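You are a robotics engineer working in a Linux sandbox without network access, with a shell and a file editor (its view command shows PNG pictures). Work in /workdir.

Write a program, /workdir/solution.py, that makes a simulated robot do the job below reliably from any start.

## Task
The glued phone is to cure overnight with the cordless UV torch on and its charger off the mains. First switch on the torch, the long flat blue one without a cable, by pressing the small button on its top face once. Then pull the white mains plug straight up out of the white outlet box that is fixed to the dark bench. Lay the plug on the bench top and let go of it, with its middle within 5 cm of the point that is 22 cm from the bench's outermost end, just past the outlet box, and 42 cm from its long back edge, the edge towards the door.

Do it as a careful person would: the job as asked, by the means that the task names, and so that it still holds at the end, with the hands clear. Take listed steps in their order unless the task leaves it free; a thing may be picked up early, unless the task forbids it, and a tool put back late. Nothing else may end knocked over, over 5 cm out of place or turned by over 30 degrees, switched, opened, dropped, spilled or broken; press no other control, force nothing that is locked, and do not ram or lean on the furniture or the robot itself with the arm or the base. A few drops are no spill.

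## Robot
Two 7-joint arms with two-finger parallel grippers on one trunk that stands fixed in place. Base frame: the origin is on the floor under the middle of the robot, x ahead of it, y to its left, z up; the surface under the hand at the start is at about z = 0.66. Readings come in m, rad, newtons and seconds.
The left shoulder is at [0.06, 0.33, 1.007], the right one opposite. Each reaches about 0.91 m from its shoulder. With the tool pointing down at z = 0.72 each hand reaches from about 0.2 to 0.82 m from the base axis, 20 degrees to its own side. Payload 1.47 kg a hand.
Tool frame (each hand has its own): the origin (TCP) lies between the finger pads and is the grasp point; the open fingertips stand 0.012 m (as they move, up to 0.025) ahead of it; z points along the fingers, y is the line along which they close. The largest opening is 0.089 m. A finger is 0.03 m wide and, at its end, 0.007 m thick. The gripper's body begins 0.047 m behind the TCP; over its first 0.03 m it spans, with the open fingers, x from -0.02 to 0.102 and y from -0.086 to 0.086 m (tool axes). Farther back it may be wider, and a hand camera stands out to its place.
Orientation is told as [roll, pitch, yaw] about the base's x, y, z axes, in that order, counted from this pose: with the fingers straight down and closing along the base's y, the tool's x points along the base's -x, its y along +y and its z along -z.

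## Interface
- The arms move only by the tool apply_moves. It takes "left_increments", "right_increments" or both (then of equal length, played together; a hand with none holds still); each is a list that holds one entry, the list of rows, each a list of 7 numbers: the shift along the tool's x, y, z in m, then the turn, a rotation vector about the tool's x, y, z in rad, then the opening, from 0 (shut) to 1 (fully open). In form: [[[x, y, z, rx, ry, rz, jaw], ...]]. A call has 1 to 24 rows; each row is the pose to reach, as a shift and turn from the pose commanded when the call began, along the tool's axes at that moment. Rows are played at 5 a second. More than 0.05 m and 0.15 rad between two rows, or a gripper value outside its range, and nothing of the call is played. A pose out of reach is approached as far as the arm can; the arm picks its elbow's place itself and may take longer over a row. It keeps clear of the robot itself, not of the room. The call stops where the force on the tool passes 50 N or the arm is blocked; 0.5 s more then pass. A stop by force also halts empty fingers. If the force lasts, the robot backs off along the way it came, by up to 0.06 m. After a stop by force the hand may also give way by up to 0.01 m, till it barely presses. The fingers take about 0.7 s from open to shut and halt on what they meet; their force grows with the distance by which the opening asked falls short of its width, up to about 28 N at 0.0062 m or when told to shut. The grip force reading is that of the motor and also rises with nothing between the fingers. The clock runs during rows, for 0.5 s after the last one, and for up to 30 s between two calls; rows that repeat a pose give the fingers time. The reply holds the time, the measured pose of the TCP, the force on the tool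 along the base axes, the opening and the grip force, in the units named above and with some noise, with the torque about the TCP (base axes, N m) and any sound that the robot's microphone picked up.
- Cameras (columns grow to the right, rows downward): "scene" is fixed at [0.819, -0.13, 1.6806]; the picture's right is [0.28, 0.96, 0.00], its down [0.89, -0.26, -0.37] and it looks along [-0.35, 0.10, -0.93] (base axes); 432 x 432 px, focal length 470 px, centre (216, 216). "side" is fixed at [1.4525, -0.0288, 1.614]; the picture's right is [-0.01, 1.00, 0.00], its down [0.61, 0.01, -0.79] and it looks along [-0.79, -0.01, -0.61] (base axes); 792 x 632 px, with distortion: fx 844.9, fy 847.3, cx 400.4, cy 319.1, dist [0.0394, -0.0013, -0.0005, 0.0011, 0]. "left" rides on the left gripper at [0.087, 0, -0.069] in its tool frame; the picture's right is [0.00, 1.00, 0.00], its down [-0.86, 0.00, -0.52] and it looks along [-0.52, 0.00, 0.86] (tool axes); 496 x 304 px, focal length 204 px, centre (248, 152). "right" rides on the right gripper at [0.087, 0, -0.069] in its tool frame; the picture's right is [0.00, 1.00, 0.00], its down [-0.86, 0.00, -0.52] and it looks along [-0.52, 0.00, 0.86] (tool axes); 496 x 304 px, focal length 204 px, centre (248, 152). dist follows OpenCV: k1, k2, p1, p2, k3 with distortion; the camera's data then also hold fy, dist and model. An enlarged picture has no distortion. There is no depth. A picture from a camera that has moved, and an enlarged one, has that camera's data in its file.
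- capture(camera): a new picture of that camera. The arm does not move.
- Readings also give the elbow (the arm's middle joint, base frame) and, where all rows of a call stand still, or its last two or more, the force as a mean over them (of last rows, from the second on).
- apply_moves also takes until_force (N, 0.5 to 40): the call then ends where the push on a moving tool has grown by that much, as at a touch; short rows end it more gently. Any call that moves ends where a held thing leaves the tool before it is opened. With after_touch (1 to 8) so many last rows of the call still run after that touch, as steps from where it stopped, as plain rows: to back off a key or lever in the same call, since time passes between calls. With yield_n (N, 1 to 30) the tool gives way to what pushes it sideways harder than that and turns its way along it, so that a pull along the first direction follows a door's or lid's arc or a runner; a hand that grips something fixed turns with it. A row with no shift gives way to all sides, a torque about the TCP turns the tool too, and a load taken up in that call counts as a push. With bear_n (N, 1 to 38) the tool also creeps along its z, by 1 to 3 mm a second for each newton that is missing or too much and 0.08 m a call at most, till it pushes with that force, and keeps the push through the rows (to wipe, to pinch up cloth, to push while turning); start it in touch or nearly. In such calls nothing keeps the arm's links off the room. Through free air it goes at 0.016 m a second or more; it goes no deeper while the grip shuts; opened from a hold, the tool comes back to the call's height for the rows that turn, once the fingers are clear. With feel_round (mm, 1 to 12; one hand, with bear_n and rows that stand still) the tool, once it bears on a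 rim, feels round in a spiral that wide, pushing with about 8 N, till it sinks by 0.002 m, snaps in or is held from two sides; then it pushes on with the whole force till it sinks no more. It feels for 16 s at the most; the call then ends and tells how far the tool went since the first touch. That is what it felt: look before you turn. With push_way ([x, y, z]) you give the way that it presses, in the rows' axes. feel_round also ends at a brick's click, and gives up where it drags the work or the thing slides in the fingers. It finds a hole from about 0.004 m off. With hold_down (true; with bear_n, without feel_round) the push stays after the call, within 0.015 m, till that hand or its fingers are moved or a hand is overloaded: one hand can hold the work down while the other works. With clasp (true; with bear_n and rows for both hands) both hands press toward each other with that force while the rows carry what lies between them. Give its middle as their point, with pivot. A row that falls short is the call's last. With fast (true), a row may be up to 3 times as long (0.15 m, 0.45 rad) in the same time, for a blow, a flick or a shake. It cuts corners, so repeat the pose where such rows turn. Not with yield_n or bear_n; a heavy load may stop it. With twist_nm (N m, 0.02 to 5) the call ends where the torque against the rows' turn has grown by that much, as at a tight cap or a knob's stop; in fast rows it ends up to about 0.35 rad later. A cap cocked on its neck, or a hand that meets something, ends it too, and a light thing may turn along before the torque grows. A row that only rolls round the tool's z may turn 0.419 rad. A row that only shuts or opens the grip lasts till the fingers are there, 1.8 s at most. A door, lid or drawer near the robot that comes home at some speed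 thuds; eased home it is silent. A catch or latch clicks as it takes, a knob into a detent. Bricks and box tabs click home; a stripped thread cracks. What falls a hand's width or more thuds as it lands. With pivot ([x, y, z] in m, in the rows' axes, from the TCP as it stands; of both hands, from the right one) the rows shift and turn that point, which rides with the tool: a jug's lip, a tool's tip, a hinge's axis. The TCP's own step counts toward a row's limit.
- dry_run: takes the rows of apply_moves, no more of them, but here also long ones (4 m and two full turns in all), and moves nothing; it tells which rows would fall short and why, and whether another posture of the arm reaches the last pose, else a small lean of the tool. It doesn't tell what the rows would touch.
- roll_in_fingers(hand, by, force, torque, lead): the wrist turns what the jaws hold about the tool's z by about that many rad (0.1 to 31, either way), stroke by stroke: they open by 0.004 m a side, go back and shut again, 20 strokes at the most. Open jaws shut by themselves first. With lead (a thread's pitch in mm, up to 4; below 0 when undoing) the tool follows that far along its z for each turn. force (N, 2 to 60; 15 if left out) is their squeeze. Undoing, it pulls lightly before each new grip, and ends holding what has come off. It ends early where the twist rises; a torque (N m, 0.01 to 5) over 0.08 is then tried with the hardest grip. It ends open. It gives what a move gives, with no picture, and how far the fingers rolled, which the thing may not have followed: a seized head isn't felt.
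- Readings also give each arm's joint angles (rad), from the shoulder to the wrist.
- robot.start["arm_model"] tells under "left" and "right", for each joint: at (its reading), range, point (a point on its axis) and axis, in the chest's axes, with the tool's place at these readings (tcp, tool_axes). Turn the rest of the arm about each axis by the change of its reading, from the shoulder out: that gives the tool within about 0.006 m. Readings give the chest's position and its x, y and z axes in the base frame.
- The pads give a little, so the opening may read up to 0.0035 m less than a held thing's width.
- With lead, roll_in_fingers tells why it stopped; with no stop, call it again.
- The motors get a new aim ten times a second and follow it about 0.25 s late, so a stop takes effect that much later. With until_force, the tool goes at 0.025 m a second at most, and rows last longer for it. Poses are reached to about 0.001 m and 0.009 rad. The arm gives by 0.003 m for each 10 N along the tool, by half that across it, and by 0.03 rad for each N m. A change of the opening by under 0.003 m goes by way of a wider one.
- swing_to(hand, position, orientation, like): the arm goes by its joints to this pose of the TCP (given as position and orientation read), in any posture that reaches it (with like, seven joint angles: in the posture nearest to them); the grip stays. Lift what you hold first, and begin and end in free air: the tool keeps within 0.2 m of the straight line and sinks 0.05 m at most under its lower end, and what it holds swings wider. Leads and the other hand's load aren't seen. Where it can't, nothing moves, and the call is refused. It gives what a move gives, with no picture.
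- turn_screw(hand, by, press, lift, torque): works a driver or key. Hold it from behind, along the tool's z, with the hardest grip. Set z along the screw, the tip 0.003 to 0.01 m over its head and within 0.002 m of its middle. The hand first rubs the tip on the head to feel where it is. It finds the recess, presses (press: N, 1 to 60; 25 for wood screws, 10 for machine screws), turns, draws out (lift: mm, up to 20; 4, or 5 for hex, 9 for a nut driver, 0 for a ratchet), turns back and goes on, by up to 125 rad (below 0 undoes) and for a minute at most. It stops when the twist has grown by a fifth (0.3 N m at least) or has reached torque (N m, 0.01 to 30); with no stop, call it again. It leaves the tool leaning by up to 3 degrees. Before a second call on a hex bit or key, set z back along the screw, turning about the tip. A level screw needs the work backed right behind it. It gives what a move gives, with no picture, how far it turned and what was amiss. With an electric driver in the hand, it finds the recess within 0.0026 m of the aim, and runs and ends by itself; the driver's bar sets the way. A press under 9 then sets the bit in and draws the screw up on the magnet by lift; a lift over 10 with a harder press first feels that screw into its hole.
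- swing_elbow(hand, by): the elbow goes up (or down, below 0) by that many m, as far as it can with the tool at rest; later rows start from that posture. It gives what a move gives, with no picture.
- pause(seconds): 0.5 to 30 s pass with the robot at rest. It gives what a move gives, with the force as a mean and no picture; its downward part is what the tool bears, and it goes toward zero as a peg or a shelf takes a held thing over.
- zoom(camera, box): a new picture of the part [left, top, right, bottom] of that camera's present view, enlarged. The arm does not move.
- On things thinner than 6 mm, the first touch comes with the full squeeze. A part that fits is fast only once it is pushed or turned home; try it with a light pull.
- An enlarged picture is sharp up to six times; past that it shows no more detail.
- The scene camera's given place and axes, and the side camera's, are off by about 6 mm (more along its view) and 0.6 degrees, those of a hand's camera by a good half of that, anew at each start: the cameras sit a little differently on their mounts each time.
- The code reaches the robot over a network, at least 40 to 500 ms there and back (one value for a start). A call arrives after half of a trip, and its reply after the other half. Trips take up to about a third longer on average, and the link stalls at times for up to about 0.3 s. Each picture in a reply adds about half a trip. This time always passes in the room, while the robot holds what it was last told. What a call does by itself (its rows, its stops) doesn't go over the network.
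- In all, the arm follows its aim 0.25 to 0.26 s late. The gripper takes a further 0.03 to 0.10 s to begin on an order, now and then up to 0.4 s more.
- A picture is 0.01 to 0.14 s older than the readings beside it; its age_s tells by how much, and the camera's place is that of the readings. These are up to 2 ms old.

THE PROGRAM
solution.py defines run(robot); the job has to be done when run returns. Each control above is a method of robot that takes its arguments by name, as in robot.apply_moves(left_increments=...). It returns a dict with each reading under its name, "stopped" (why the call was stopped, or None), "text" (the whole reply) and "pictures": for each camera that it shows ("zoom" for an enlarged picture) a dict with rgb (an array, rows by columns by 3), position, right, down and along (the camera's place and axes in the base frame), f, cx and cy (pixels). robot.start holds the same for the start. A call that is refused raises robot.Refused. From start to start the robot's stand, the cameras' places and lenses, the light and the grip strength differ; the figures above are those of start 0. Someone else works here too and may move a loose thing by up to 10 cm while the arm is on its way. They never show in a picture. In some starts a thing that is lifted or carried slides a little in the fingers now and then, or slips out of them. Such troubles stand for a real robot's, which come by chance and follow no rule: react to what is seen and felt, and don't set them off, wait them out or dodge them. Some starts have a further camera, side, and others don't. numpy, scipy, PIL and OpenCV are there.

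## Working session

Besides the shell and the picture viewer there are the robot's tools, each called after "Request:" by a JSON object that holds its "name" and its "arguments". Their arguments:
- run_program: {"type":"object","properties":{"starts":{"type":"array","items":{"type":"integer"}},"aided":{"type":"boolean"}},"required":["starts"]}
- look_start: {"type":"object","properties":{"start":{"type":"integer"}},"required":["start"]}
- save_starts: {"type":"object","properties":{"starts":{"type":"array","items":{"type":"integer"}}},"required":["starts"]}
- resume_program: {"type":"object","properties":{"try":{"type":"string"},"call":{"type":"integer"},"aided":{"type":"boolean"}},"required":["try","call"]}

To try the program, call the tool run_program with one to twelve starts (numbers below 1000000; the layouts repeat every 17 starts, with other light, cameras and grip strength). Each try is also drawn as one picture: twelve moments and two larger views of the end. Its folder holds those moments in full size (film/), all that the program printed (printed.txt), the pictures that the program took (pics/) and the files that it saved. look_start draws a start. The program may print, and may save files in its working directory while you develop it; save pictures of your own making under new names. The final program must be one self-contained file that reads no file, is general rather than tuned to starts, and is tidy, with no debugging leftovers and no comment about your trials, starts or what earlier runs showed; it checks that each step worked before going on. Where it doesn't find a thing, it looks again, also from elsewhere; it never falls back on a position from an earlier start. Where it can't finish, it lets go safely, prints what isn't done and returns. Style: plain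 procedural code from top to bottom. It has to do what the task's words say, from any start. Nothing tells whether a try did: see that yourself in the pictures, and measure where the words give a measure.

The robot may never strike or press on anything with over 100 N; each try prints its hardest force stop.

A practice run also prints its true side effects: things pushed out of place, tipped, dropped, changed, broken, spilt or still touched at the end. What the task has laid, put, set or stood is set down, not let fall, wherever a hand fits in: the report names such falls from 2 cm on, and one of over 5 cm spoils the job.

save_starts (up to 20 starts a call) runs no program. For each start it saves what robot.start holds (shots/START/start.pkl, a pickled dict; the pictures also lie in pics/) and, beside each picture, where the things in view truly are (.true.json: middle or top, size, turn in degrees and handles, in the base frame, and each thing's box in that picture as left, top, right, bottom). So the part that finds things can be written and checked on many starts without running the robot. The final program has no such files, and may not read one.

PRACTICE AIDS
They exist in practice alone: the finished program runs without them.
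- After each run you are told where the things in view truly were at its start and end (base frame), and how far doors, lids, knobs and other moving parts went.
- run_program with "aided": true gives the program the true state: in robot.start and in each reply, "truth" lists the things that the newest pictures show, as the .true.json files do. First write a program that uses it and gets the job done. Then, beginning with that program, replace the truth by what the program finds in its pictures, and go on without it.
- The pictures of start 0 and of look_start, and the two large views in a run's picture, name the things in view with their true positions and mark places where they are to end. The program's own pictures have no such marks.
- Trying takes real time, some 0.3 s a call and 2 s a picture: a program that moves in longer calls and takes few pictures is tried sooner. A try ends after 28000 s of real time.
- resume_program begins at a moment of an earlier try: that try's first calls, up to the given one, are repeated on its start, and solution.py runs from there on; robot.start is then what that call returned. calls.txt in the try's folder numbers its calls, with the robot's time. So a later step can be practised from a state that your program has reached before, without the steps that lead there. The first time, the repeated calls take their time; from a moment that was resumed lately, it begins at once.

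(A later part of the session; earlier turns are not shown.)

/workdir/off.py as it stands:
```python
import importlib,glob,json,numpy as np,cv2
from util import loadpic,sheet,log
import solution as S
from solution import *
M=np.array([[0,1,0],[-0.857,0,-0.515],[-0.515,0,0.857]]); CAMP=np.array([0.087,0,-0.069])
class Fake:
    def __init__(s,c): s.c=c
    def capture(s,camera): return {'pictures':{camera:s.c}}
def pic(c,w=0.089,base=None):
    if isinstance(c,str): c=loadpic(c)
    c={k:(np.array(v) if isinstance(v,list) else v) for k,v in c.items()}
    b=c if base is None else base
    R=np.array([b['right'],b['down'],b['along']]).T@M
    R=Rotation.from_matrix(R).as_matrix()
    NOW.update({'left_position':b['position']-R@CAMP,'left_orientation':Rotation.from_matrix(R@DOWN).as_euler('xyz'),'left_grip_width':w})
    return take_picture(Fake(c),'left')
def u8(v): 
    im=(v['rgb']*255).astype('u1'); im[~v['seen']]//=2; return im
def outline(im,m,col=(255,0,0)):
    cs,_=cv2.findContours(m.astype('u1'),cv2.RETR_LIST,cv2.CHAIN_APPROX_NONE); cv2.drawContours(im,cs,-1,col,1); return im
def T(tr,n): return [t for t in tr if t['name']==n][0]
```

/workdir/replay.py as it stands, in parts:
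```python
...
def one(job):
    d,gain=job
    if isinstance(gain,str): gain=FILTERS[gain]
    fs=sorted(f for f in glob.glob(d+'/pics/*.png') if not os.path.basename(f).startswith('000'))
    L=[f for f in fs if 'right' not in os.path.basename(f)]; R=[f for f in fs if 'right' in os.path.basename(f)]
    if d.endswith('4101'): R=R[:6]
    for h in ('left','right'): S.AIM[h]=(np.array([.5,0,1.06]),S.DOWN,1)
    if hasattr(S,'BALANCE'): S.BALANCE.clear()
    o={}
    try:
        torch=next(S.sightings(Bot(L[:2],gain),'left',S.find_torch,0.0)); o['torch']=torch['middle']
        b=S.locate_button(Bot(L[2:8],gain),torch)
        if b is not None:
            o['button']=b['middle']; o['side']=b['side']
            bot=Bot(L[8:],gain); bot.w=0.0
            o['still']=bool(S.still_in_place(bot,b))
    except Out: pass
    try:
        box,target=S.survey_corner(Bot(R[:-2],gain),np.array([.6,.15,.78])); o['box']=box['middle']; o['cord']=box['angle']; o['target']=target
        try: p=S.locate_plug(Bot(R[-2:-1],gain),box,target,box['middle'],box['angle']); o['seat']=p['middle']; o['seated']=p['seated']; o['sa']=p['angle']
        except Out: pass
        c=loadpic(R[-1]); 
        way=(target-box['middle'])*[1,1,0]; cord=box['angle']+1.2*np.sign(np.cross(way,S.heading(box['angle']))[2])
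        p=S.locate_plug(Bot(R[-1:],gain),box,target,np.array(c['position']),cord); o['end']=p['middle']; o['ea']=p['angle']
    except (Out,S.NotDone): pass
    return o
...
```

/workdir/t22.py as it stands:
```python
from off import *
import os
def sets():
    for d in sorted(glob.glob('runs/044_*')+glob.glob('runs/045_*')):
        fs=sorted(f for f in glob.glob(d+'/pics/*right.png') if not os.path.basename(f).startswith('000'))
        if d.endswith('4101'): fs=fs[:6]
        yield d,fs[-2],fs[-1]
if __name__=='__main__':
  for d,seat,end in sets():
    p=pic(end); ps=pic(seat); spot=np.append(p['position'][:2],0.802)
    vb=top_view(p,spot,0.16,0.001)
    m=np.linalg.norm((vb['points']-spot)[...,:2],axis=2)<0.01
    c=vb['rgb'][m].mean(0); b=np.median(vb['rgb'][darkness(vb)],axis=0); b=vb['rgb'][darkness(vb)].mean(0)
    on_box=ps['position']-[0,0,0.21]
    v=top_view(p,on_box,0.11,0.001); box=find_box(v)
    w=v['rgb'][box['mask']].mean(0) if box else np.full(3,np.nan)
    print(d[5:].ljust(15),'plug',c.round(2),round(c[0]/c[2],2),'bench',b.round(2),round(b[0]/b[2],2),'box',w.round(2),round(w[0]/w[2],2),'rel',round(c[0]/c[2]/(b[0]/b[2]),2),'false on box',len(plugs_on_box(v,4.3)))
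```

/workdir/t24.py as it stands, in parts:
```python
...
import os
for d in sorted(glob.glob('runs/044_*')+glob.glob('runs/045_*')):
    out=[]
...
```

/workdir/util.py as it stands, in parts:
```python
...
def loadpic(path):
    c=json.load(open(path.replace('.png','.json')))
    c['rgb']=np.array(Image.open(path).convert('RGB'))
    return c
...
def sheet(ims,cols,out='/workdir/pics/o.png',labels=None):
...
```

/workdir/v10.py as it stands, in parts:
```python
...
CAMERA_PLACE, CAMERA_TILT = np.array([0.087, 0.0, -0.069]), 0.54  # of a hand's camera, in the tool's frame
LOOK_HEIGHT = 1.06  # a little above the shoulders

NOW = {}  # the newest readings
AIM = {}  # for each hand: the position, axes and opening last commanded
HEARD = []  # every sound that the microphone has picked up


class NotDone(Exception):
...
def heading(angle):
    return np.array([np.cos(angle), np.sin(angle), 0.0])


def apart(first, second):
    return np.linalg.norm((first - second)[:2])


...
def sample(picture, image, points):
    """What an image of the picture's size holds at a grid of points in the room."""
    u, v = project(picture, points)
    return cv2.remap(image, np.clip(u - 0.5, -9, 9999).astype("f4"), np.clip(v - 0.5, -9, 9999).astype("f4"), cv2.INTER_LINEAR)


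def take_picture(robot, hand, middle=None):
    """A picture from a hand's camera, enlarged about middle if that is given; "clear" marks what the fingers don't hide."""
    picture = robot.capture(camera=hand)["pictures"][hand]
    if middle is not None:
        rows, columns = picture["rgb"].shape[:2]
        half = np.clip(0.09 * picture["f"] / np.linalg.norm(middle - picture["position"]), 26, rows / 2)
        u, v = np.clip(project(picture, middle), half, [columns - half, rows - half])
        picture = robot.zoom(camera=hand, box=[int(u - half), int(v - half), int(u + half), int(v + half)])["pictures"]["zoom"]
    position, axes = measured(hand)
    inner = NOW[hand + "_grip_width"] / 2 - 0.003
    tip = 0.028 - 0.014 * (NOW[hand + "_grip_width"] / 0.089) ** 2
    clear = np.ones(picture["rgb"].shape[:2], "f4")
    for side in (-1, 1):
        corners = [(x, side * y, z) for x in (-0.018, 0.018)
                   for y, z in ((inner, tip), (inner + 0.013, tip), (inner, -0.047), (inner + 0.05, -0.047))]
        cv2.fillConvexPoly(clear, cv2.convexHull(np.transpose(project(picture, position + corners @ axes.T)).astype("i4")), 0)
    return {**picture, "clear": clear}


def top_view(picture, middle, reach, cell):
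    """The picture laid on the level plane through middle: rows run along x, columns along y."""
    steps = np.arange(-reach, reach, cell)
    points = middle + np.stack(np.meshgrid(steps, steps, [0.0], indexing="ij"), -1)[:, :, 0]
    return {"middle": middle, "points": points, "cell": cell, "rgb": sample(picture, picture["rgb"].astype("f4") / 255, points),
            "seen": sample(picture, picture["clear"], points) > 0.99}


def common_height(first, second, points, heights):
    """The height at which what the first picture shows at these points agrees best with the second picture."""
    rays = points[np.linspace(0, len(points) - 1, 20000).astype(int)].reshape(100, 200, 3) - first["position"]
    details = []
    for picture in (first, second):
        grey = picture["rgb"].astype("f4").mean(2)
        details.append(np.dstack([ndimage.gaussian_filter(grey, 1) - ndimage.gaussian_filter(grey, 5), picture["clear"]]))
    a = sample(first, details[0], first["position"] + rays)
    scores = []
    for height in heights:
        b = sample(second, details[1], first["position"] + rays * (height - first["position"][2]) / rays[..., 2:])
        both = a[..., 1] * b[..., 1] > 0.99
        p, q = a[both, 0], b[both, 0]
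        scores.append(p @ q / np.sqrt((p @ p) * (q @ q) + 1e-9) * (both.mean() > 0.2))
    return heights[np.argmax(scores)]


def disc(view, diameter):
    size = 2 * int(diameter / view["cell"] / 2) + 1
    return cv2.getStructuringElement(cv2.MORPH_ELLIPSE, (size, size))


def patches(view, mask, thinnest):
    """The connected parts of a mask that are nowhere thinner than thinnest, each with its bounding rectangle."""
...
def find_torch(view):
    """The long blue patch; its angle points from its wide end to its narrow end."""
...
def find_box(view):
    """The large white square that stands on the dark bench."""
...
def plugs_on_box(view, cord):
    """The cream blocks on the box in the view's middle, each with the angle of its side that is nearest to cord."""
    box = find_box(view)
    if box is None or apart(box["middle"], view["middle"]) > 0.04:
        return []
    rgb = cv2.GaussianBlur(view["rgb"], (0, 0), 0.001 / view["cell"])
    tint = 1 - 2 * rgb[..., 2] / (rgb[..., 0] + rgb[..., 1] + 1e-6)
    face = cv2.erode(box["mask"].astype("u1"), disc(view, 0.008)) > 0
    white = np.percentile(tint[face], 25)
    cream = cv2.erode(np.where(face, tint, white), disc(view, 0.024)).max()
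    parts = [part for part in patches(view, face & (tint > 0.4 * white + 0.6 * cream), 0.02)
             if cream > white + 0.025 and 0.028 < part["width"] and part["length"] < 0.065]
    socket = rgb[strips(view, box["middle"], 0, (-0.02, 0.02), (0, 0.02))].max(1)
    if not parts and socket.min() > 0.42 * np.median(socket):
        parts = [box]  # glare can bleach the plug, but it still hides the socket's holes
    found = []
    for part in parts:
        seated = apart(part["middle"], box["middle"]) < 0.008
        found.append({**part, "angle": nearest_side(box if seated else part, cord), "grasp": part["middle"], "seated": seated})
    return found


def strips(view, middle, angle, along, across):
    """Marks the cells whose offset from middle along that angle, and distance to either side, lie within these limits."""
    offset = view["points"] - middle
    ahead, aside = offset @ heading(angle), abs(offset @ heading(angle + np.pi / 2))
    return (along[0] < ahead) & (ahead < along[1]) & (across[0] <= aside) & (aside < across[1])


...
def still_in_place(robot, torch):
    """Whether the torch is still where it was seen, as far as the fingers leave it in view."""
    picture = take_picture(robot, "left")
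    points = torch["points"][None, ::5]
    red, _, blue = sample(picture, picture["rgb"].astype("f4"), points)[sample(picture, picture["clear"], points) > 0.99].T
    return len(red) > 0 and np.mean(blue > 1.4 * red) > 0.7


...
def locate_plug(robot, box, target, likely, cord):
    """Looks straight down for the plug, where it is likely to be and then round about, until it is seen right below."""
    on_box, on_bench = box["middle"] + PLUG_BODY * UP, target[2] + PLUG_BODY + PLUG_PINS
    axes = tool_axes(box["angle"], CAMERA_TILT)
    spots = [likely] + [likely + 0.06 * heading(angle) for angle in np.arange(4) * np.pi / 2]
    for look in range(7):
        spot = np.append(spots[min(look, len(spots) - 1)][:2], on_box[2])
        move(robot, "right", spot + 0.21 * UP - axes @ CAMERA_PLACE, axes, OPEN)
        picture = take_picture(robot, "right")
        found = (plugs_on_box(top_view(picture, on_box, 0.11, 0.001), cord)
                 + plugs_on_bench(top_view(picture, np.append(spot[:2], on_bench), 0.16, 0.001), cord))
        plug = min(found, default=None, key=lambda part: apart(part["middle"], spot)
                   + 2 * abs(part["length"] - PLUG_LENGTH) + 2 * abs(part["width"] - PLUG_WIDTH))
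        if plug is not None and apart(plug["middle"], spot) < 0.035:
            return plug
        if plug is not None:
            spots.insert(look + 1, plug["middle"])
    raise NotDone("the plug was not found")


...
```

```bash
cd /workdir; cat > edit6.py <<'E'
s=open('v10.py').read()
def rep(a,b):
    global s
    assert s.count(a)==1,a
    s=s.replace(a,b)
rep('''LOOK_HEIGHT = 1.06  # a little above the shoulders
''','''LOOK_HEIGHT = 1.06  # a little above the shoulders
BENCH_COLOUR = np.array([1.05, 1.0, 0.97])  # red, green and blue in proportion: a slightly warm grey
''')
rep('''HEARD = []  # every sound that the microphone has picked up
''','''HEARD = []  # every sound that the microphone has picked up
BALANCE = {}  # for each hand's camera: the gains on red, green and blue that undo its colour cast
''')
rep('''def take_picture(robot, hand, middle=None):''','''def white_balance(pixels):
    """The gains that give the darkest quarter of a wide view of the bench its true colour."""
    value = pixels.max(1)
    cast = pixels[value <= np.percentile(value, 25)].mean(0) / BENCH_COLOUR
    return cast.max() / cast


def take_picture(robot, hand, middle=None):''')
rep('''    return {**picture, "clear": clear}
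''','''    if hand not in BALANCE:
        BALANCE[hand] = white_balance(picture["rgb"][clear > 0])
    return {**picture, "rgb": np.minimum(picture["rgb"] * BALANCE[hand], 255).astype("f4"), "clear": clear}
''')
rep('''sample(picture, picture["rgb"].astype("f4") / 255, points)''','''sample(picture, picture["rgb"] / 255, points)''')
rep('''grey = picture["rgb"].astype("f4").mean(2)''','''grey = picture["rgb"].mean(2)''')
rep('''sample(picture, picture["rgb"].astype("f4"), points)''','''sample(picture, picture["rgb"], points)''')
rep('''    socket = rgb[strips(view, box["middle"], 0, (-0.02, 0.02), (0, 0.02))].max(1)
    if not parts and socket.min() > 0.42 * np.median(socket):
        parts = [box]  # glare can bleach the plug, but it still hides the socket's holes
''','''    if not parts or np.mean(rgb[face].max(1) > 0.98) > 0.3:  # glare bleaches the plug, but it still hides the socket's holes
        socket = rgb[strips(view, box["middle"], box["angle"], (-0.013, 0.013), (0, 0.013))].max(1)
        parts = [box] if socket.min() > 0.65 * np.median(socket) else []
''')
rep('''    spots = [likely] + [likely + 0.06 * heading(angle) for angle in np.arange(4) * np.pi / 2]
    for look in range(7):
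''','''    spots = [likely, *(likely + 0.06 * heading(angle) for angle in np.arange(4) * np.pi / 2), target, box["middle"]]
    for look in range(len(spots) + 2):
''')
open('v11.py','w').write(s)
E
python edit6.py; cp v11.py solution.py; cat > t25.py <<'E'
from off import *
from t22 import sets
import os
for d,seat,end in sets():
    BALANCE.clear(); pic(sorted(f for f in glob.glob(d+'/pics/*right.png') if not os.path.basename(f).startswith('000'))[0])
    ps=pic(seat); on_box=ps['position']-[0,0,0.21]; o=[]
    for p in (ps,pic(end)):
        v=top_view(p,on_box,0.11,0.001); box=find_box(v)
        rgb = cv2.GaussianBlur(v["rgb"], (0, 0), 1)
        face = cv2.erode(box["mask"].astype("u1"), disc(v, 0.008)) > 0
        socket = rgb[strips(v, box["middle"], box['angle'], (-0.013, 0.013), (0, 0.013))].max(1)
        tint = 1 - 2 * rgb[..., 2] / (rgb[..., 0] + rgb[..., 1] + 1e-6)
        white = np.percentile(tint[face], 25)
        cream = cv2.erode(np.where(face, tint, white), disc(v, 0.024)).max()
        f=plugs_on_box(v,4.3)
        o.append(f"hole {socket.min()/np.median(socket):.2f} glare {np.mean(rgb[face].max(1)>0.98):.2f} tint {cream-white:.3f} "+str([((q['middle']-box['middle'])[:2]*1000).round(1).tolist() for q in f]).ljust(15))
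    print(d[14:].ljust(6),BALANCE['left'].round(2),' | '.join(o))
E
python t25.py
```

```text
301    [1. 1. 1.] hole 0.98 glare 0.00 tint 0.050 [[-0.5, 1.0]]   | hole 0.30 glare 0.00 tint 0.014 []             
302    [1.03 1.   1.01] hole 0.91 glare 0.02 tint 0.049 [[0.5, -0.5]]   | hole 0.33 glare 0.29 tint 0.012 []             
303    [1.   1.   1.01] hole 0.97 glare 0.00 tint 0.048 [[-0.5, 0.5]]   | hole 0.24 glare 0.00 tint 0.020 []             
304    [1.   1.01 1.01] hole 0.98 glare 0.01 tint 0.049 [[0.0, 0.0]]    | hole 0.34 glare 0.00 tint 0.017 []             
305    [1.01 1.   1.02] hole 0.94 glare 0.10 tint 0.042 [[0.5, 1.0]]    | hole 0.39 glare 0.00 tint 0.021 []             
306    [1.   1.04 1.11] hole 0.96 glare 0.22 tint 0.049 [[2.0, 0.5]]    | hole 0.26 glare 0.25 tint 0.014 []             
307    [1.   1.   1.01] hole 0.98 glare 0.19 tint 0.046 [[1.0, 0.0]]    | hole 0.26 glare 0.00 tint 0.008 []             
308    [1.03 1.01 1.  ] hole 0.96 glare 0.02 tint 0.051 [[0.5, -0.5]]   | hole 0.29 glare 0.24 tint 0.010 []             
309    [1.   1.03 1.06] hole 0.96 glare 0.02 tint 0.047 [[1.5, 0.5]]    | hole 0.29 glare 0.00 tint 0.018 []             
310    [1.04 1.   1.  ] hole 0.96 glare 0.00 tint 0.050 [[2.0, -0.5]]   | hole 0.37 glare 0.18 tint 0.010 []             
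311    [1.   1.01 1.07] hole 0.98 glare 0.58 tint 0.027 [[0.0, 0.0]]    | hole 0.37 glare 0.84 tint 0.000 []             
312    [1.01 1.   1.01] hole 0.98 glare 0.00 tint 0.050 [[1.0, 0.0]]    | hole 0.18 glare 0.00 tint 0.007 []             
10767  [1.   1.   1.03] hole 0.95 glare 0.00 tint 0.049 [[0.0, -0.5]]   | hole 0.28 glare 0.00 tint 0.013 []             
21878  [1.01 1.   1.  ] hole 0.98 glare 0.00 tint 0.049 [[0.5, 1.0]]    | hole 0.22 glare 0.00 tint 0.017 []             
32989  [1.04 1.01 1.  ] hole 0.90 glare 0.00 tint 0.050 [[1.5, -1.5]]   | hole 0.29 glare 0.00 tint 0.001 []             
4101   [1.29 1.06 1.  ] hole 1.00 glare 0.62 tint 0.016 [[0.0, 0.0]]    | hole 0.28 glare 0.75 tint 0.008 []             
43090  [1.01 1.01 1.  ] hole 0.97 glare 0.00 tint 0.049 [[0.5, -0.5]]   | hole 0.47 glare 0.00 tint 0.004 []             
5212   [1.   1.   1.02] hole 0.97 glare 0.00 tint 0.050 [[1.5, 0.0]]    | hole 0.25 glare 0.00 tint 0.008 []             
54111  [1.   1.02 1.07] hole 0.94 glare 0.00 tint 0.049 [[2.5, 1.0]]    | hole 0.31 glare 0.00 tint 0.014 []             
6323   [1.   1.02 1.02] hole 0.96 glare 0.00 tint 0.050 [[-0.5, 0.0]]   | hole 0.40 glare 0.19 tint 0.011 []             
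65222  [1.   1.04 1.09] hole 0.98 glare 0.00 tint 0.048 [[0.5, 1.0]]    | hole 0.25 glare 0.18 tint 0.014 []             
7434   [1.   1.02 1.07] hole 0.92 glare 0.17 tint 0.044 [[0.0, -0.5]]   | hole 0.26 glare 0.50 tint 0.012 []             
8545   [1.01 1.   1.01] hole 0.98 glare 0.00 tint 0.050 [[0.5, 1.0]]    | hole 0.26 glare 0.01 tint 0.015 []             
9656   [1.02 1.   1.03] hole 0.97 glare 0.00 tint 0.045 [[0.9, 1.5]]    | hole 0.28 glare 0.00 tint 0.015 []             
```

```bash
cd /workdir; export OMP_NUM_THREADS=1 OPENBLAS_NUM_THREADS=1; nohup python replay.py v11.py 2 > /tmp/rep11.txt 2>&1 & sleep 540; cat /tmp/rep11.txt
```

```text
(1, 1, 1) 0 of 13 | 
(0.8, 1, 1.05) 0 of 13 | 
(1.2, 1, 0.97) 0 of 13 | 
(1, 1, 0.8) 0 of 13 | 
(0.97, 1, 1.2) 0 of 13 | 
(1, 0.85, 1) 0 of 13 | 
(1, 1.15, 1) 0 of 13 | 
(1.15, 1, 0.85) 0 of 13 | 
(0.65, 0.65, 0.65) 1 of 13 | 311:seat 4mm
(1.3, 1.3, 1.3) 1 of 13 | 307:no torch
blur 0 of 13 | 
grain 0 of 13 | 
```

```bash
cd /workdir; cat > t26.py <<'E'
from off import *
import os
ims=[]
for g in (1,1.3):
    BALANCE.clear()
    ps=[]
    for n in ('003','006'):
        c=loadpic(f'runs/044_start307/pics/{n}_left.png'); c['rgb']=(c['rgb']*g).clip(0,255).astype('u1'); ps.append(pic(c))
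    print(BALANCE)
    for z in (0.762,0.78):
        v=top_view(ps[1],np.array([.65,.16,z]),0.4,0.002)
        t=find_torch(v); print(g,z,t and (t['middle'].round(3),round(t['length'],3),round(t['width'],3),round(t['fill'],2)))
    hue, saturation, value = cv2.split(cv2.cvtColor(cv2.GaussianBlur(v["rgb"], (0, 0), 1), cv2.COLOR_RGB2HSV))
    if g==1: m=t['mask']
    print(np.percentile(hue[m],[5,25,50,75,95]).round(),np.percentile(saturation[m],[5,25,50,75,95]).round(2),np.percentile(value[m],[5,50,95]).round(2))
    for least in range(194, 216, 3):
        blue = (hue > least) & (hue < least + 30) & (saturation > 0.33) & (value > 0.3) & v["seen"]
        print('  ',least,[(round(p['length'],3),round(p['width'],3),round(p['fill'],2)) for p in patches(v, ndimage.binary_fill_holes(blue), 0.01) if (p['mask']&m).sum()>50])
    ims.append(cv2.resize(u8(v)[50:300,50:300],None,fx=2.5,fy=2.5))
sheet(ims,2,'/tmp/m.png')
E
python t26.py
```

```text
{'left': array([1.19081627, 1.06855083, 1.        ])}
1 0.762 (array([0.483, 0.102, 0.762]), 0.146, 0.049, 0.75)
1 0.78 (array([0.48 , 0.105, 0.78 ]), 0.14, 0.047, 0.74)
[205. 206. 207. 209. 211.] [0.4  0.57 0.62 0.66 0.68] [0.61 0.92 0.98]
   194 [(0.14, 0.047, 0.74)]
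   197 [(0.14, 0.047, 0.74)]
   200 [(0.14, 0.047, 0.74)]
   203 [(0.14, 0.047, 0.74)]
   206 [(0.14, 0.046, 0.65)]
   209 [(0.065, 0.016, 0.73)]
   212 []
   215 []
{'left': array([1.19176517, 1.06881514, 1.        ])}
1.3 0.762 None
1.3 0.78 None
[190. 194. 196. 202. 209.] [0.37 0.49 0.55 0.6  0.62] [0.78 1.   1.  ]
   194 [(0.108, 0.047, 0.58)]
   197 [(0.054, 0.018, 0.69)]
   200 [(0.03, 0.016, 0.79)]
   203 []
   206 []
   209 []
   212 []
   215 []
```

View /tmp/m.png

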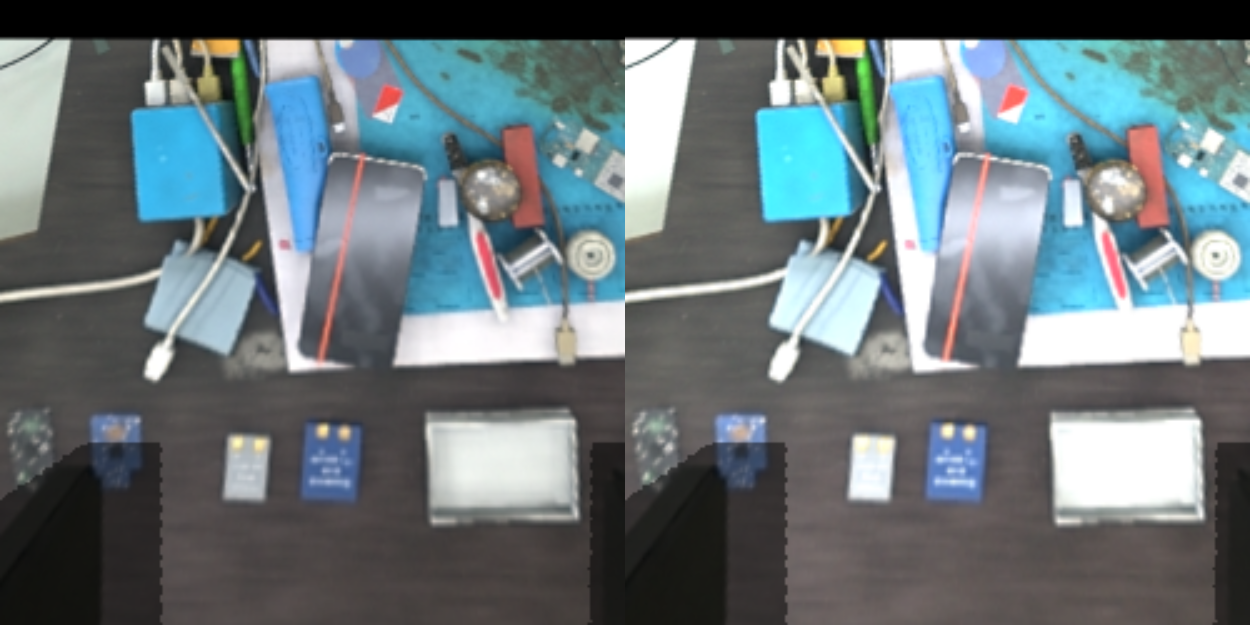

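```bash
cd /workdir; cat > t27.py <<'E'
from off import *
import os,collections
cnt=collections.Counter(); true=collections.Counter()
for d in sorted(glob.glob('runs/044_*')+glob.glob('runs/045_*')):
  fs=sorted(f for f in glob.glob(d+'/pics/*.png') if not os.path.basename(f).startswith('000') and 'right' not in os.path.basename(f))
  ref=None
  for g in (1,1.3):
    BALANCE.clear()
    for f in (fs[0],fs[1]):
        c=loadpic(f); c['rgb']=(c['rgb']*g).clip(0,255).astype('u1'); p=pic(c)
        v=top_view(p,np.array([.65,.16,.78]),0.4,0.002)
        if ref is None: ref=find_torch(v)['middle']
        hue, saturation, value = cv2.split(cv2.cvtColor(cv2.GaussianBlur(v["rgb"], (0, 0), 1), cv2.COLOR_RGB2HSV))
        for least in range(179, 216, 3):
            blue = (hue > least) & (hue < least + 30) & (saturation > 0.33) & (value > 0.3) & v["seen"]
            for part in patches(v, ndimage.binary_fill_holes(blue), 0.01):
                if 0.1 < part["length"] < 0.17 and 0.03 < part["width"] < 0.06 and part["fill"] > 0.6:
                    (true if apart(part['middle'],ref)<0.025 else cnt)[g,least]+=1
                    if apart(part['middle'],ref)>=0.025: print(d[14:],g,least,part['middle'].round(2),round(part['length'],3),round(part['width'],3),round(part['fill'],2),np.median(hue[part['mask']]).round())
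for g in (1,1.3): print(g,[(l,true[g,l],cnt[g,l]) for l in range(179,216,3)])
E
python t27.py | tail -40
```

```text
311 1 185 [0.42 0.29 0.78] 0.151 0.047 0.65 192.0
311 1 188 [0.42 0.29 0.78] 0.152 0.044 0.61 192.0
311 1 191 [0.42 0.28 0.78] 0.122 0.034 0.62 192.0
311 1.3 179 [0.42 0.29 0.78] 0.152 0.051 0.65 192.0
311 1.3 182 [0.42 0.29 0.78] 0.151 0.049 0.65 192.0
311 1.3 185 [0.42 0.29 0.78] 0.151 0.047 0.65 192.0
311 1.3 188 [0.43 0.29 0.78] 0.152 0.044 0.62 192.0
311 1.3 191 [0.42 0.28 0.78] 0.122 0.034 0.61 192.0
21878 1 179 [0.42 0.29 0.78] 0.153 0.053 0.65 193.0
21878 1 182 [0.42 0.29 0.78] 0.153 0.051 0.65 193.0
21878 1 185 [0.42 0.29 0.78] 0.153 0.049 0.65 193.0
21878 1 188 [0.43 0.29 0.78] 0.154 0.046 0.64 193.0
21878 1.3 179 [0.42 0.29 0.78] 0.154 0.053 0.65 193.0
21878 1.3 182 [0.42 0.29 0.78] 0.155 0.051 0.65 193.0
21878 1.3 185 [0.42 0.29 0.78] 0.155 0.049 0.65 193.0
21878 1.3 188 [0.43 0.29 0.78] 0.155 0.046 0.64 193.0
43090 1 179 [0.42 0.24 0.78] 0.155 0.054 0.64 191.0
43090 1 182 [0.42 0.23 0.78] 0.156 0.05 0.65 192.0
43090 1 185 [0.42 0.23 0.78] 0.156 0.048 0.65 192.0
43090 1 188 [0.43 0.23 0.78] 0.156 0.044 0.63 192.0
7434 1 179 [0.43 0.3  0.78] 0.158 0.055 0.64 192.0
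7434 1 182 [0.43 0.29 0.78] 0.159 0.051 0.65 192.0
7434 1 185 [0.43 0.29 0.78] 0.159 0.049 0.65 192.0
7434 1 188 [0.43 0.29 0.78] 0.159 0.046 0.63 192.0
7434 1.3 179 [0.43 0.3  0.78] 0.159 0.055 0.64 192.0
7434 1.3 182 [0.43 0.29 0.78] 0.159 0.051 0.65 192.0
7434 1.3 185 [0.43 0.29 0.78] 0.159 0.049 0.65 192.0
7434 1.3 188 [0.43 0.29 0.78] 0.16 0.046 0.63 193.0
8545 1 179 [0.42 0.3  0.78] 0.165 0.055 0.62 192.0
8545 1 182 [0.42 0.3  0.78] 0.166 0.051 0.64 192.0
8545 1 185 [0.43 0.3  0.78] 0.165 0.049 0.63 192.0
8545 1 188 [0.43 0.29 0.78] 0.158 0.045 0.62 192.0
8545 1 191 [0.42 0.28 0.78] 0.129 0.038 0.6 193.0
8545 1.3 179 [0.42 0.3  0.78] 0.165 0.055 0.63 192.0
8545 1.3 182 [0.42 0.3  0.78] 0.166 0.051 0.64 192.0
8545 1.3 185 [0.43 0.3  0.78] 0.165 0.049 0.64 192.0
8545 1.3 188 [0.43 0.29 0.78] 0.158 0.045 0.62 192.0
8545 1.3 191 [0.42 0.28 0.78] 0.129 0.038 0.61 193.0
1 [(179, 26, 9), (182, 48, 9), (185, 48, 9), (188, 48, 10), (191, 48, 4), (194, 48, 0), (197, 48, 0), (200, 48, 1), (203, 48, 0), (206, 47, 0), (209, 2, 0), (212, 0, 0), (215, 0, 0)]
1.3 [(179, 48, 8), (182, 48, 8), (185, 48, 8), (188, 48, 9), (191, 48, 4), (194, 46, 0), (197, 45, 0), (200, 41, 1), (203, 28, 0), (206, 14, 0), (209, 0, 0), (212, 0, 0), (215, 0, 0)]
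```

```bash
cd /workdir; python t27.py | grep -E " (1|1.3) (19[4-9]|2[01][0-9]) \["
```

```text
302 1 200 [0.47 0.5  0.78] 0.106 0.056 0.62 200.0
302 1.3 200 [0.47 0.5  0.78] 0.106 0.06 0.6 200.0
```

Request:
{"name": "run_program", "arguments": {"starts": [4101,9,212]}}

```text
start 4101: the program ran to its end; ended at 202 s after 116 calls; force stops 0; side effects: none; picture: runs/046_start4101/film.png
truly, at the start (base frame, m): uv torch button middle [0.47, 0.123, 0.786], slid to -0.0 (shut 0.0, open 0.002); charger plug middle [0.705, -0.25, 0.802], turned -90.0 degrees; steel spudger middle [0.448, 0.041, 0.804], turned 121.0 degrees; uv curing torch middle [0.485, 0.11, 0.776], turned -79.0 degrees; rubber band middle [0.554, 0.139, 0.791], turned -101.0 degrees; gold usb plug middle [0.426, 0.033, 0.78], turned -85.0 degrees; brown usb-c plug middle [0.445, 0.132, 0.769], turned -76.0 degrees; smartphone middle [0.556, 0.155, 0.791], turned -99.0 degrees; usb charger middle [0.481, 0.018, 0.781], turned -85.0 degrees; red backing film middle [0.415, 0.16, 0.77], turned -90.0 degrees; cream usb plug middle [0.428, 0.011, 0.78], turned -85.0 degrees; round opening pick middle [0.395, 0.15, 0.77], turned -90.0 degrees; green screwdriver middle [0.447, 0.056, 0.765], turned -83.0 degrees; dirty usb cable middle [0.404, 0.183, 0.771]; white usb plug middle [0.43, -0.008, 0.78], turned -85.0 degrees; blue bit holder middle [0.396, 0.061, 0.763], turned -71.0 degrees
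truly, at the end (base frame, m): uv torch button middle [0.47, 0.123, 0.786], slid to -0.0 (shut 0.0, open 0.002); charger plug middle [0.633, -0.142, 0.781], turned -22.0 degrees; charger cord middle [0.56, -0.11, 0.774]; white usb-a plug middle [0.649, -0.012, 0.764], turned -117.0 degrees; dead board middle [0.73, -0.12, 0.761], turned -84.0 degrees; cleaning rag middle [0.598, 0.024, 0.764]; donor board middle [0.73, -0.05, 0.761], turned -87.0 degrees; wire offcut middle [0.543, 0.026, 0.762], turned -90.0 degrees; usb charger middle [0.481, 0.018, 0.781], turned -85.0 degrees; white usb plug middle [0.43, -0.008, 0.78], turned -85.0 degrees; steel spudger middle [0.448, 0.041, 0.804], turned 121.0 degrees; wire offcut middle [0.561, 0.062, 0.762], turned -90.0 degrees; cream usb plug middle [0.428, 0.011, 0.78], turned -85.0 degrees; wire offcut middle [0.594, 0.075, 0.764], turned -153.0 degrees; rubber foot middle [0.432, 0.022, 0.763], turned -90.0 degrees; gold usb plug middle [0.426, 0.033, 0.78], turned -85.0 degrees
truly, parts that move: uv torch button slides from 0 (shut) to 2 (open) mm: -0 at the start, -0 to 1.5 on the way, -0 at the end
Done: the torch is on, and the plug lies at its place on the bench.

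start 9: the program ran to its end; ended at 233 s after 129 calls; force stops 0; side effects: none; picture: runs/046_start9/film.png
truly, at the start (base frame, m): uv torch button middle [0.52, 0.173, 0.786], slid to -0.0 (shut 0.0, open 0.002); charger plug middle [0.755, -0.2, 0.802], turned -90.0 degrees; steel spudger middle [0.498, 0.091, 0.804], turned 121.0 degrees; gold usb plug middle [0.476, 0.083, 0.78], turned -85.0 degrees; round opening pick middle [0.445, 0.2, 0.77], turned -90.0 degrees; cream usb plug middle [0.478, 0.061, 0.78], turned -85.0 degrees; glue tube middle [0.392, 0.088, 0.775], turned -93.0 degrees; red backing film middle [0.465, 0.21, 0.77], turned -90.0 degrees; uv curing torch middle [0.535, 0.16, 0.776], turned -79.0 degrees; brown usb-c plug middle [0.495, 0.182, 0.769], turned -76.0 degrees; blue bit holder middle [0.446, 0.111, 0.763], turned -71.0 degrees; black usb-c plug middle [0.411, 0.112, 0.763], turned -86.0 degrees; green screwdriver middle [0.497, 0.106, 0.765], turned -83.0 degrees; dirty usb cable middle [0.454, 0.233, 0.771]; white usb plug middle [0.48, 0.042, 0.78], turned -85.0 degrees; cable tag middle [0.395, 0.105, 0.762], turned -90.0 degrees
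truly, at the end (base frame, m): uv torch button middle [0.52, 0.173, 0.786], slid to -0.0 (shut 0.0, open 0.002); charger plug middle [0.676, -0.082, 0.781], turned -18.0 degrees; charger cord middle [0.608, -0.057, 0.773]; white usb-a plug middle [0.699, 0.038, 0.764], turned -117.0 degrees; dead board middle [0.78, -0.07, 0.761], turned -84.0 degrees; cleaning rag middle [0.648, 0.074, 0.764]; wire offcut middle [0.593, 0.076, 0.762], turned -90.0 degrees; usb charger middle [0.531, 0.068, 0.781], turned -85.0 degrees; donor board middle [0.78, 0.0, 0.761], turned -87.0 degrees; white usb plug middle [0.48, 0.042, 0.78], turned -85.0 degrees; steel spudger middle [0.498, 0.091, 0.804], turned 121.0 degrees; cream usb plug middle [0.478, 0.061, 0.78], turned -85.0 degrees; wire offcut middle [0.611, 0.112, 0.762], turned -90.0 degrees; wire offcut middle [0.644, 0.125, 0.764], turned -153.0 degrees; gold usb plug middle [0.476, 0.083, 0.78], turned -85.0 degrees; rubber foot middle [0.482, 0.072, 0.763], turned -90.0 degrees
truly, parts that move: uv torch button slides from 0 (shut) to 2 (open) mm: -0 at the start, -0 to 1.5 on the way, -0 at the end; tweezer leaf turns from 0 (shut) to 10 (open) degrees: -0 at the start, -0 to -0 on the way, -0 at the end
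Done: the torch is on, and the plug lies at its place on the bench.

start 212: the program ran to its end; ended at 219 s after 126 calls; force stops 0; side effects: none; picture: runs/046_start212/film.png
truly, at the start (base frame, m): uv torch button middle [0.47, 0.173, 0.786], slid to -0.0 (shut 0.0, open 0.002); charger plug middle [0.705, -0.2, 0.802], turned -90.0 degrees; steel spudger middle [0.448, 0.091, 0.804], turned 121.0 degrees; uv curing torch middle [0.485, 0.16, 0.776], turned -79.0 degrees; gold usb plug middle [0.426, 0.083, 0.78], turned -85.0 degrees; brown usb-c plug middle [0.445, 0.182, 0.769], turned -76.0 degrees; red backing film middle [0.415, 0.21, 0.77], turned -90.0 degrees; round opening pick middle [0.395, 0.2, 0.77], turned -90.0 degrees; cream usb plug middle [0.428, 0.061, 0.78], turned -85.0 degrees; usb charger middle [0.481, 0.068, 0.781], turned -85.0 degrees; green screwdriver middle [0.447, 0.106, 0.765], turned -83.0 degrees; rubber band middle [0.554, 0.189, 0.791], turned -101.0 degrees; dirty usb cable middle [0.404, 0.233, 0.771]; blue bit holder middle [0.396, 0.111, 0.763], turned -71.0 degrees; smartphone middle [0.556, 0.205, 0.791], turned -99.0 degrees; white usb plug middle [0.43, 0.042, 0.78], turned -85.0 degrees
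truly, at the end (base frame, m): uv torch button middle [0.47, 0.173, 0.786], slid to -0.0 (shut 0.0, open 0.002); charger plug middle [0.626, -0.099, 0.781], turned -26.0 degrees; charger cord middle [0.555, -0.061, 0.773]; white usb-a plug middle [0.649, 0.038, 0.764], turned -117.0 degrees; dead board middle [0.73, -0.07, 0.761], turned -84.0 degrees; cleaning rag middle [0.598, 0.074, 0.764]; wire offcut middle [0.543, 0.076, 0.762], turned -90.0 degrees; usb charger middle [0.481, 0.068, 0.781], turned -85.0 degrees; donor board middle [0.73, 0.0, 0.761], turned -87.0 degrees; white usb plug middle [0.43, 0.042, 0.78], turned -85.0 degrees; steel spudger middle [0.448, 0.091, 0.804], turned 121.0 degrees; cream usb plug middle [0.428, 0.061, 0.78], turned -85.0 degrees; wire offcut middle [0.561, 0.112, 0.762], turned -90.0 degrees; wire offcut middle [0.594, 0.125, 0.764], turned -153.0 degrees; rubber foot middle [0.432, 0.072, 0.763], turned -90.0 degrees; gold usb plug middle [0.426, 0.083, 0.78], turned -85.0 degrees
truly, parts that move: uv torch button slides from 0 (shut) to 2 (open) mm: -0 at the start, -0 to 1.5 on the way, -0 at the end
Done: the torch is on, and the plug lies at its place on the bench.
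```

Request:
{"name": "save_starts", "arguments": {"starts": [70001,70002,70003,70004,70005,70006,70007,70008,70009,70010,70011,70012,70013,70014,70015,70016,70017,70018,70019,70020]}}

```text
shots/70001: start.pkl, pics/000_scene.true.json, pics/000_right.true.json, pics/000_left.true.json, pics/000_side.true.json
shots/70002: start.pkl, pics/000_scene.true.json, pics/000_right.true.json, pics/000_left.true.json, pics/000_side.true.json
shots/70003: start.pkl, pics/000_scene.true.json, pics/000_right.true.json, pics/000_left.true.json, pics/000_side.true.json
shots/70004: start.pkl, pics/000_scene.true.json, pics/000_right.true.json, pics/000_left.true.json, pics/000_side.true.json
shots/70005: start.pkl, pics/000_scene.true.json, pics/000_right.true.json, pics/000_left.true.json, pics/000_side.true.json
shots/70006: start.pkl, pics/000_scene.true.json, pics/000_right.true.json, pics/000_left.true.json, pics/000_side.true.json
shots/70007: start.pkl, pics/000_scene.true.json, pics/000_right.true.json, pics/000_left.true.json, pics/000_side.true.json
shots/70008: start.pkl, pics/000_scene.true.json, pics/000_right.true.json, pics/000_left.true.json, pics/000_side.true.json
shots/70009: start.pkl, pics/000_scene.true.json, pics/000_right.true.json, pics/000_left.true.json, pics/000_side.true.json
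shots/70010: start.pkl, pics/000_scene.true.json, pics/000_right.true.json, pics/000_left.true.json, pics/000_side.true.json
shots/70011: start.pkl, pics/000_scene.true.json, pics/000_right.true.json, pics/000_left.true.json, pics/000_side.true.json
shots/70012: start.pkl, pics/000_scene.true.json, pics/000_right.true.json, pics/000_left.true.json, pics/000_side.true.json
shots/70013: start.pkl, pics/000_scene.true.json, pics/000_right.true.json, pics/000_left.true.json, pics/000_side.true.json
shots/70014: start.pkl, pics/000_scene.true.json, pics/000_right.true.json, pics/000_left.true.json, pics/000_side.true.json
shots/70015: start.pkl, pics/000_scene.true.json, pics/000_right.true.json, pics/000_left.true.json, pics/000_side.true.json
shots/70016: start.pkl, pics/000_scene.true.json, pics/000_right.true.json, pics/000_left.true.json, pics/000_side.true.json
shots/70017: start.pkl, pics/000_scene.true.json, pics/000_right.true.json, pics/000_left.true.json, pics/000_side.true.json
shots/70018: start.pkl, pics/000_scene.true.json, pics/000_right.true.json, pics/000_left.true.json, pics/000_side.true.json
shots/70019: start.pkl, pics/000_scene.true.json, pics/000_right.true.json, pics/000_left.true.json, pics/000_side.true.json
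shots/70020: start.pkl, pics/000_scene.true.json, pics/000_right.true.json, pics/000_left.true.json, pics/000_side.true.json
```

Request:
{"name": "save_starts", "arguments": {"starts": [70021,70022,70023,70024,70025,70026,70027,70028,70029,70030,70031,70032,70033,70034,70035,70036,70037,70038,70039,70040]}}

```text
shots/70021: start.pkl, pics/000_scene.true.json, pics/000_right.true.json, pics/000_left.true.json, pics/000_side.true.json
shots/70022: start.pkl, pics/000_scene.true.json, pics/000_right.true.json, pics/000_left.true.json, pics/000_side.true.json
shots/70023: start.pkl, pics/000_scene.true.json, pics/000_right.true.json, pics/000_left.true.json, pics/000_side.true.json
shots/70024: start.pkl, pics/000_scene.true.json, pics/000_right.true.json, pics/000_left.true.json, pics/000_side.true.json
shots/70025: start.pkl, pics/000_scene.true.json, pics/000_right.true.json, pics/000_left.true.json, pics/000_side.true.json
shots/70026: start.pkl, pics/000_scene.true.json, pics/000_right.true.json, pics/000_left.true.json, pics/000_side.true.json
shots/70027: start.pkl, pics/000_scene.true.json, pics/000_right.true.json, pics/000_left.true.json, pics/000_side.true.json
shots/70028: start.pkl, pics/000_scene.true.json, pics/000_right.true.json, pics/000_left.true.json, pics/000_side.true.json
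shots/70029: start.pkl, pics/000_scene.true.json, pics/000_right.true.json, pics/000_left.true.json, pics/000_side.true.json
shots/70030: start.pkl, pics/000_scene.true.json, pics/000_right.true.json, pics/000_left.true.json, pics/000_side.true.json
shots/70031: start.pkl, pics/000_scene.true.json, pics/000_right.true.json, pics/000_left.true.json, pics/000_side.true.json
shots/70032: start.pkl, pics/000_scene.true.json, pics/000_right.true.json, pics/000_left.true.json, pics/000_side.true.json
shots/70033: start.pkl, pics/000_scene.true.json, pics/000_right.true.json, pics/000_left.true.json, pics/000_side.true.json
shots/70034: start.pkl, pics/000_scene.true.json, pics/000_right.true.json, pics/000_left.true.json, pics/000_side.true.json
shots/70035: start.pkl, pics/000_scene.true.json, pics/000_right.true.json, pics/000_left.true.json, pics/000_side.true.json
shots/70036: start.pkl, pics/000_scene.true.json, pics/000_right.true.json, pics/000_left.true.json, pics/000_side.true.json
shots/70037: start.pkl, pics/000_scene.true.json, pics/000_right.true.json, pics/000_left.true.json, pics/000_side.true.json
shots/70038: start.pkl, pics/000_scene.true.json, pics/000_right.true.json, pics/000_left.true.json, pics/000_side.true.json
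shots/70039: start.pkl, pics/000_scene.true.json, pics/000_right.true.json, pics/000_left.true.json, pics/000_side.true.json
shots/70040: start.pkl, pics/000_scene.true.json, pics/000_right.true.json, pics/000_left.true.json, pics/000_side.true.json
```

Request:
{"name": "save_starts", "arguments": {"starts": [70041,70042,70043,70044,70045,70046,70047,70048,70049,70050,70051,70052,70053,70054,70055,70056,70057,70058,70059,70060]}}

```text
shots/70041: start.pkl, pics/000_scene.true.json, pics/000_right.true.json, pics/000_left.true.json, pics/000_side.true.json
shots/70042: start.pkl, pics/000_scene.true.json, pics/000_right.true.json, pics/000_left.true.json, pics/000_side.true.json
shots/70043: start.pkl, pics/000_scene.true.json, pics/000_right.true.json, pics/000_left.true.json, pics/000_side.true.json
shots/70044: start.pkl, pics/000_scene.true.json, pics/000_right.true.json, pics/000_left.true.json, pics/000_side.true.json
shots/70045: start.pkl, pics/000_scene.true.json, pics/000_right.true.json, pics/000_left.true.json, pics/000_side.true.json
shots/70046: start.pkl, pics/000_scene.true.json, pics/000_right.true.json, pics/000_left.true.json, pics/000_side.true.json
shots/70047: start.pkl, pics/000_scene.true.json, pics/000_right.true.json, pics/000_left.true.json, pics/000_side.true.json
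shots/70048: start.pkl, pics/000_scene.true.json, pics/000_right.true.json, pics/000_left.true.json, pics/000_side.true.json
shots/70049: start.pkl, pics/000_scene.true.json, pics/000_right.true.json, pics/000_left.true.json, pics/000_side.true.json
shots/70050: start.pkl, pics/000_scene.true.json, pics/000_right.true.json, pics/000_left.true.json, pics/000_side.true.json
shots/70051: start.pkl, pics/000_scene.true.json, pics/000_right.true.json, pics/000_left.true.json, pics/000_side.true.json
shots/70052: start.pkl, pics/000_scene.true.json, pics/000_right.true.json, pics/000_left.true.json, pics/000_side.true.json
shots/70053: start.pkl, pics/000_scene.true.json, pics/000_right.true.json, pics/000_left.true.json, pics/000_side.true.json
shots/70054: start.pkl, pics/000_scene.true.json, pics/000_right.true.json, pics/000_left.true.json, pics/000_side.true.json
shots/70055: start.pkl, pics/000_scene.true.json, pics/000_right.true.json, pics/000_left.true.json, pics/000_side.true.json
shots/70056: start.pkl, pics/000_scene.true.json, pics/000_right.true.json, pics/000_left.true.json, pics/000_side.true.json
shots/70057: start.pkl, pics/000_scene.true.json, pics/000_right.true.json, pics/000_left.true.json, pics/000_side.true.json
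shots/70058: start.pkl, pics/000_scene.true.json, pics/000_right.true.json, pics/000_left.true.json, pics/000_side.true.json
shots/70059: start.pkl, pics/000_scene.true.json, pics/000_right.true.json, pics/000_left.true.json, pics/000_side.true.json
shots/70060: start.pkl, pics/000_scene.true.json, pics/000_right.true.json, pics/000_left.true.json, pics/000_side.true.json
```

Request:
{"name": "save_starts", "arguments": {"starts": [70061,70062,70063,70064,70065,70066,70067,70068,70069,70070,70071,70072,70073,70074,70075,70076,70077,70078,70079,70080]}}

```text
shots/70061: start.pkl, pics/000_scene.true.json, pics/000_right.true.json, pics/000_left.true.json, pics/000_side.true.json
shots/70062: start.pkl, pics/000_scene.true.json, pics/000_right.true.json, pics/000_left.true.json, pics/000_side.true.json
shots/70063: start.pkl, pics/000_scene.true.json, pics/000_right.true.json, pics/000_left.true.json, pics/000_side.true.json
shots/70064: start.pkl, pics/000_scene.true.json, pics/000_right.true.json, pics/000_left.true.json, pics/000_side.true.json
shots/70065: start.pkl, pics/000_scene.true.json, pics/000_right.true.json, pics/000_left.true.json, pics/000_side.true.json
shots/70066: start.pkl, pics/000_scene.true.json, pics/000_right.true.json, pics/000_left.true.json, pics/000_side.true.json
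shots/70067: start.pkl, pics/000_scene.true.json, pics/000_right.true.json, pics/000_left.true.json, pics/000_side.true.json
shots/70068: start.pkl, pics/000_scene.true.json, pics/000_right.true.json, pics/000_left.true.json, pics/000_side.true.json
shots/70069: start.pkl, pics/000_scene.true.json, pics/000_right.true.json, pics/000_left.true.json, pics/000_side.true.json
shots/70070: start.pkl, pics/000_scene.true.json, pics/000_right.true.json, pics/000_left.true.json, pics/000_side.true.json
shots/70071: start.pkl, pics/000_scene.true.json, pics/000_right.true.json, pics/000_left.true.json, pics/000_side.true.json
shots/70072: start.pkl, pics/000_scene.true.json, pics/000_right.true.json, pics/000_left.true.json, pics/000_side.true.json
shots/70073: start.pkl, pics/000_scene.true.json, pics/000_right.true.json, pics/000_left.true.json, pics/000_side.true.json
shots/70074: start.pkl, pics/000_scene.true.json, pics/000_right.true.json, pics/000_left.true.json, pics/000_side.true.json
shots/70075: start.pkl, pics/000_scene.true.json, pics/000_right.true.json, pics/000_left.true.json, pics/000_side.true.json
shots/70076: start.pkl, pics/000_scene.true.json, pics/000_right.true.json, pics/000_left.true.json, pics/000_side.true.json
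shots/70077: start.pkl, pics/000_scene.true.json, pics/000_right.true.json, pics/000_left.true.json, pics/000_side.true.json
shots/70078: start.pkl, pics/000_scene.true.json, pics/000_right.true.json, pics/000_left.true.json, pics/000_side.true.json
shots/70079: start.pkl, pics/000_scene.true.json, pics/000_right.true.json, pics/000_left.true.json, pics/000_side.true.json
shots/70080: start.pkl, pics/000_scene.true.json, pics/000_right.true.json, pics/000_left.true.json, pics/000_side.true.json
```

Request:
{"name": "save_starts", "arguments": {"starts": [70081,70082,70083,70084,70085,70086,70087,70088,70089,70090,70091,70092,70093,70094,70095,70096,70097,70098,70099,70100]}}

```text
shots/70081: start.pkl, pics/000_scene.true.json, pics/000_right.true.json, pics/000_left.true.json, pics/000_side.true.json
shots/70082: start.pkl, pics/000_scene.true.json, pics/000_right.true.json, pics/000_left.true.json, pics/000_side.true.json
shots/70083: start.pkl, pics/000_scene.true.json, pics/000_right.true.json, pics/000_left.true.json, pics/000_side.true.json
shots/70084: start.pkl, pics/000_scene.true.json, pics/000_right.true.json, pics/000_left.true.json, pics/000_side.true.json
shots/70085: start.pkl, pics/000_scene.true.json, pics/000_right.true.json, pics/000_left.true.json, pics/000_side.true.json
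shots/70086: start.pkl, pics/000_scene.true.json, pics/000_right.true.json, pics/000_left.true.json, pics/000_side.true.json
shots/70087: start.pkl, pics/000_scene.true.json, pics/000_right.true.json, pics/000_left.true.json, pics/000_side.true.json
shots/70088: start.pkl, pics/000_scene.true.json, pics/000_right.true.json, pics/000_left.true.json, pics/000_side.true.json
shots/70089: start.pkl, pics/000_scene.true.json, pics/000_right.true.json, pics/000_left.true.json, pics/000_side.true.json
shots/70090: start.pkl, pics/000_scene.true.json, pics/000_right.true.json, pics/000_left.true.json, pics/000_side.true.json
shots/70091: start.pkl, pics/000_scene.true.json, pics/000_right.true.json, pics/000_left.true.json, pics/000_side.true.json
shots/70092: start.pkl, pics/000_scene.true.json, pics/000_right.true.json, pics/000_left.true.json, pics/000_side.true.json
shots/70093: start.pkl, pics/000_scene.true.json, pics/000_right.true.json, pics/000_left.true.json, pics/000_side.true.json
shots/70094: start.pkl, pics/000_scene.true.json, pics/000_right.true.json, pics/000_left.true.json, pics/000_side.true.json
shots/70095: start.pkl, pics/000_scene.true.json, pics/000_right.true.json, pics/000_left.true.json, pics/000_side.true.json
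shots/70096: start.pkl, pics/000_scene.true.json, pics/000_right.true.json, pics/000_left.true.json, pics/000_side.true.json
shots/70097: start.pkl, pics/000_scene.true.json, pics/000_right.true.json, pics/000_left.true.json, pics/000_side.true.json
shots/70098: start.pkl, pics/000_scene.true.json, pics/000_right.true.json, pics/000_left.true.json, pics/000_side.true.json
shots/70099: start.pkl, pics/000_scene.true.json, pics/000_right.true.json, pics/000_left.true.json, pics/000_side.true.json
shots/70100: start.pkl, pics/000_scene.true.json, pics/000_right.true.json, pics/000_left.true.json, pics/000_side.true.json
```

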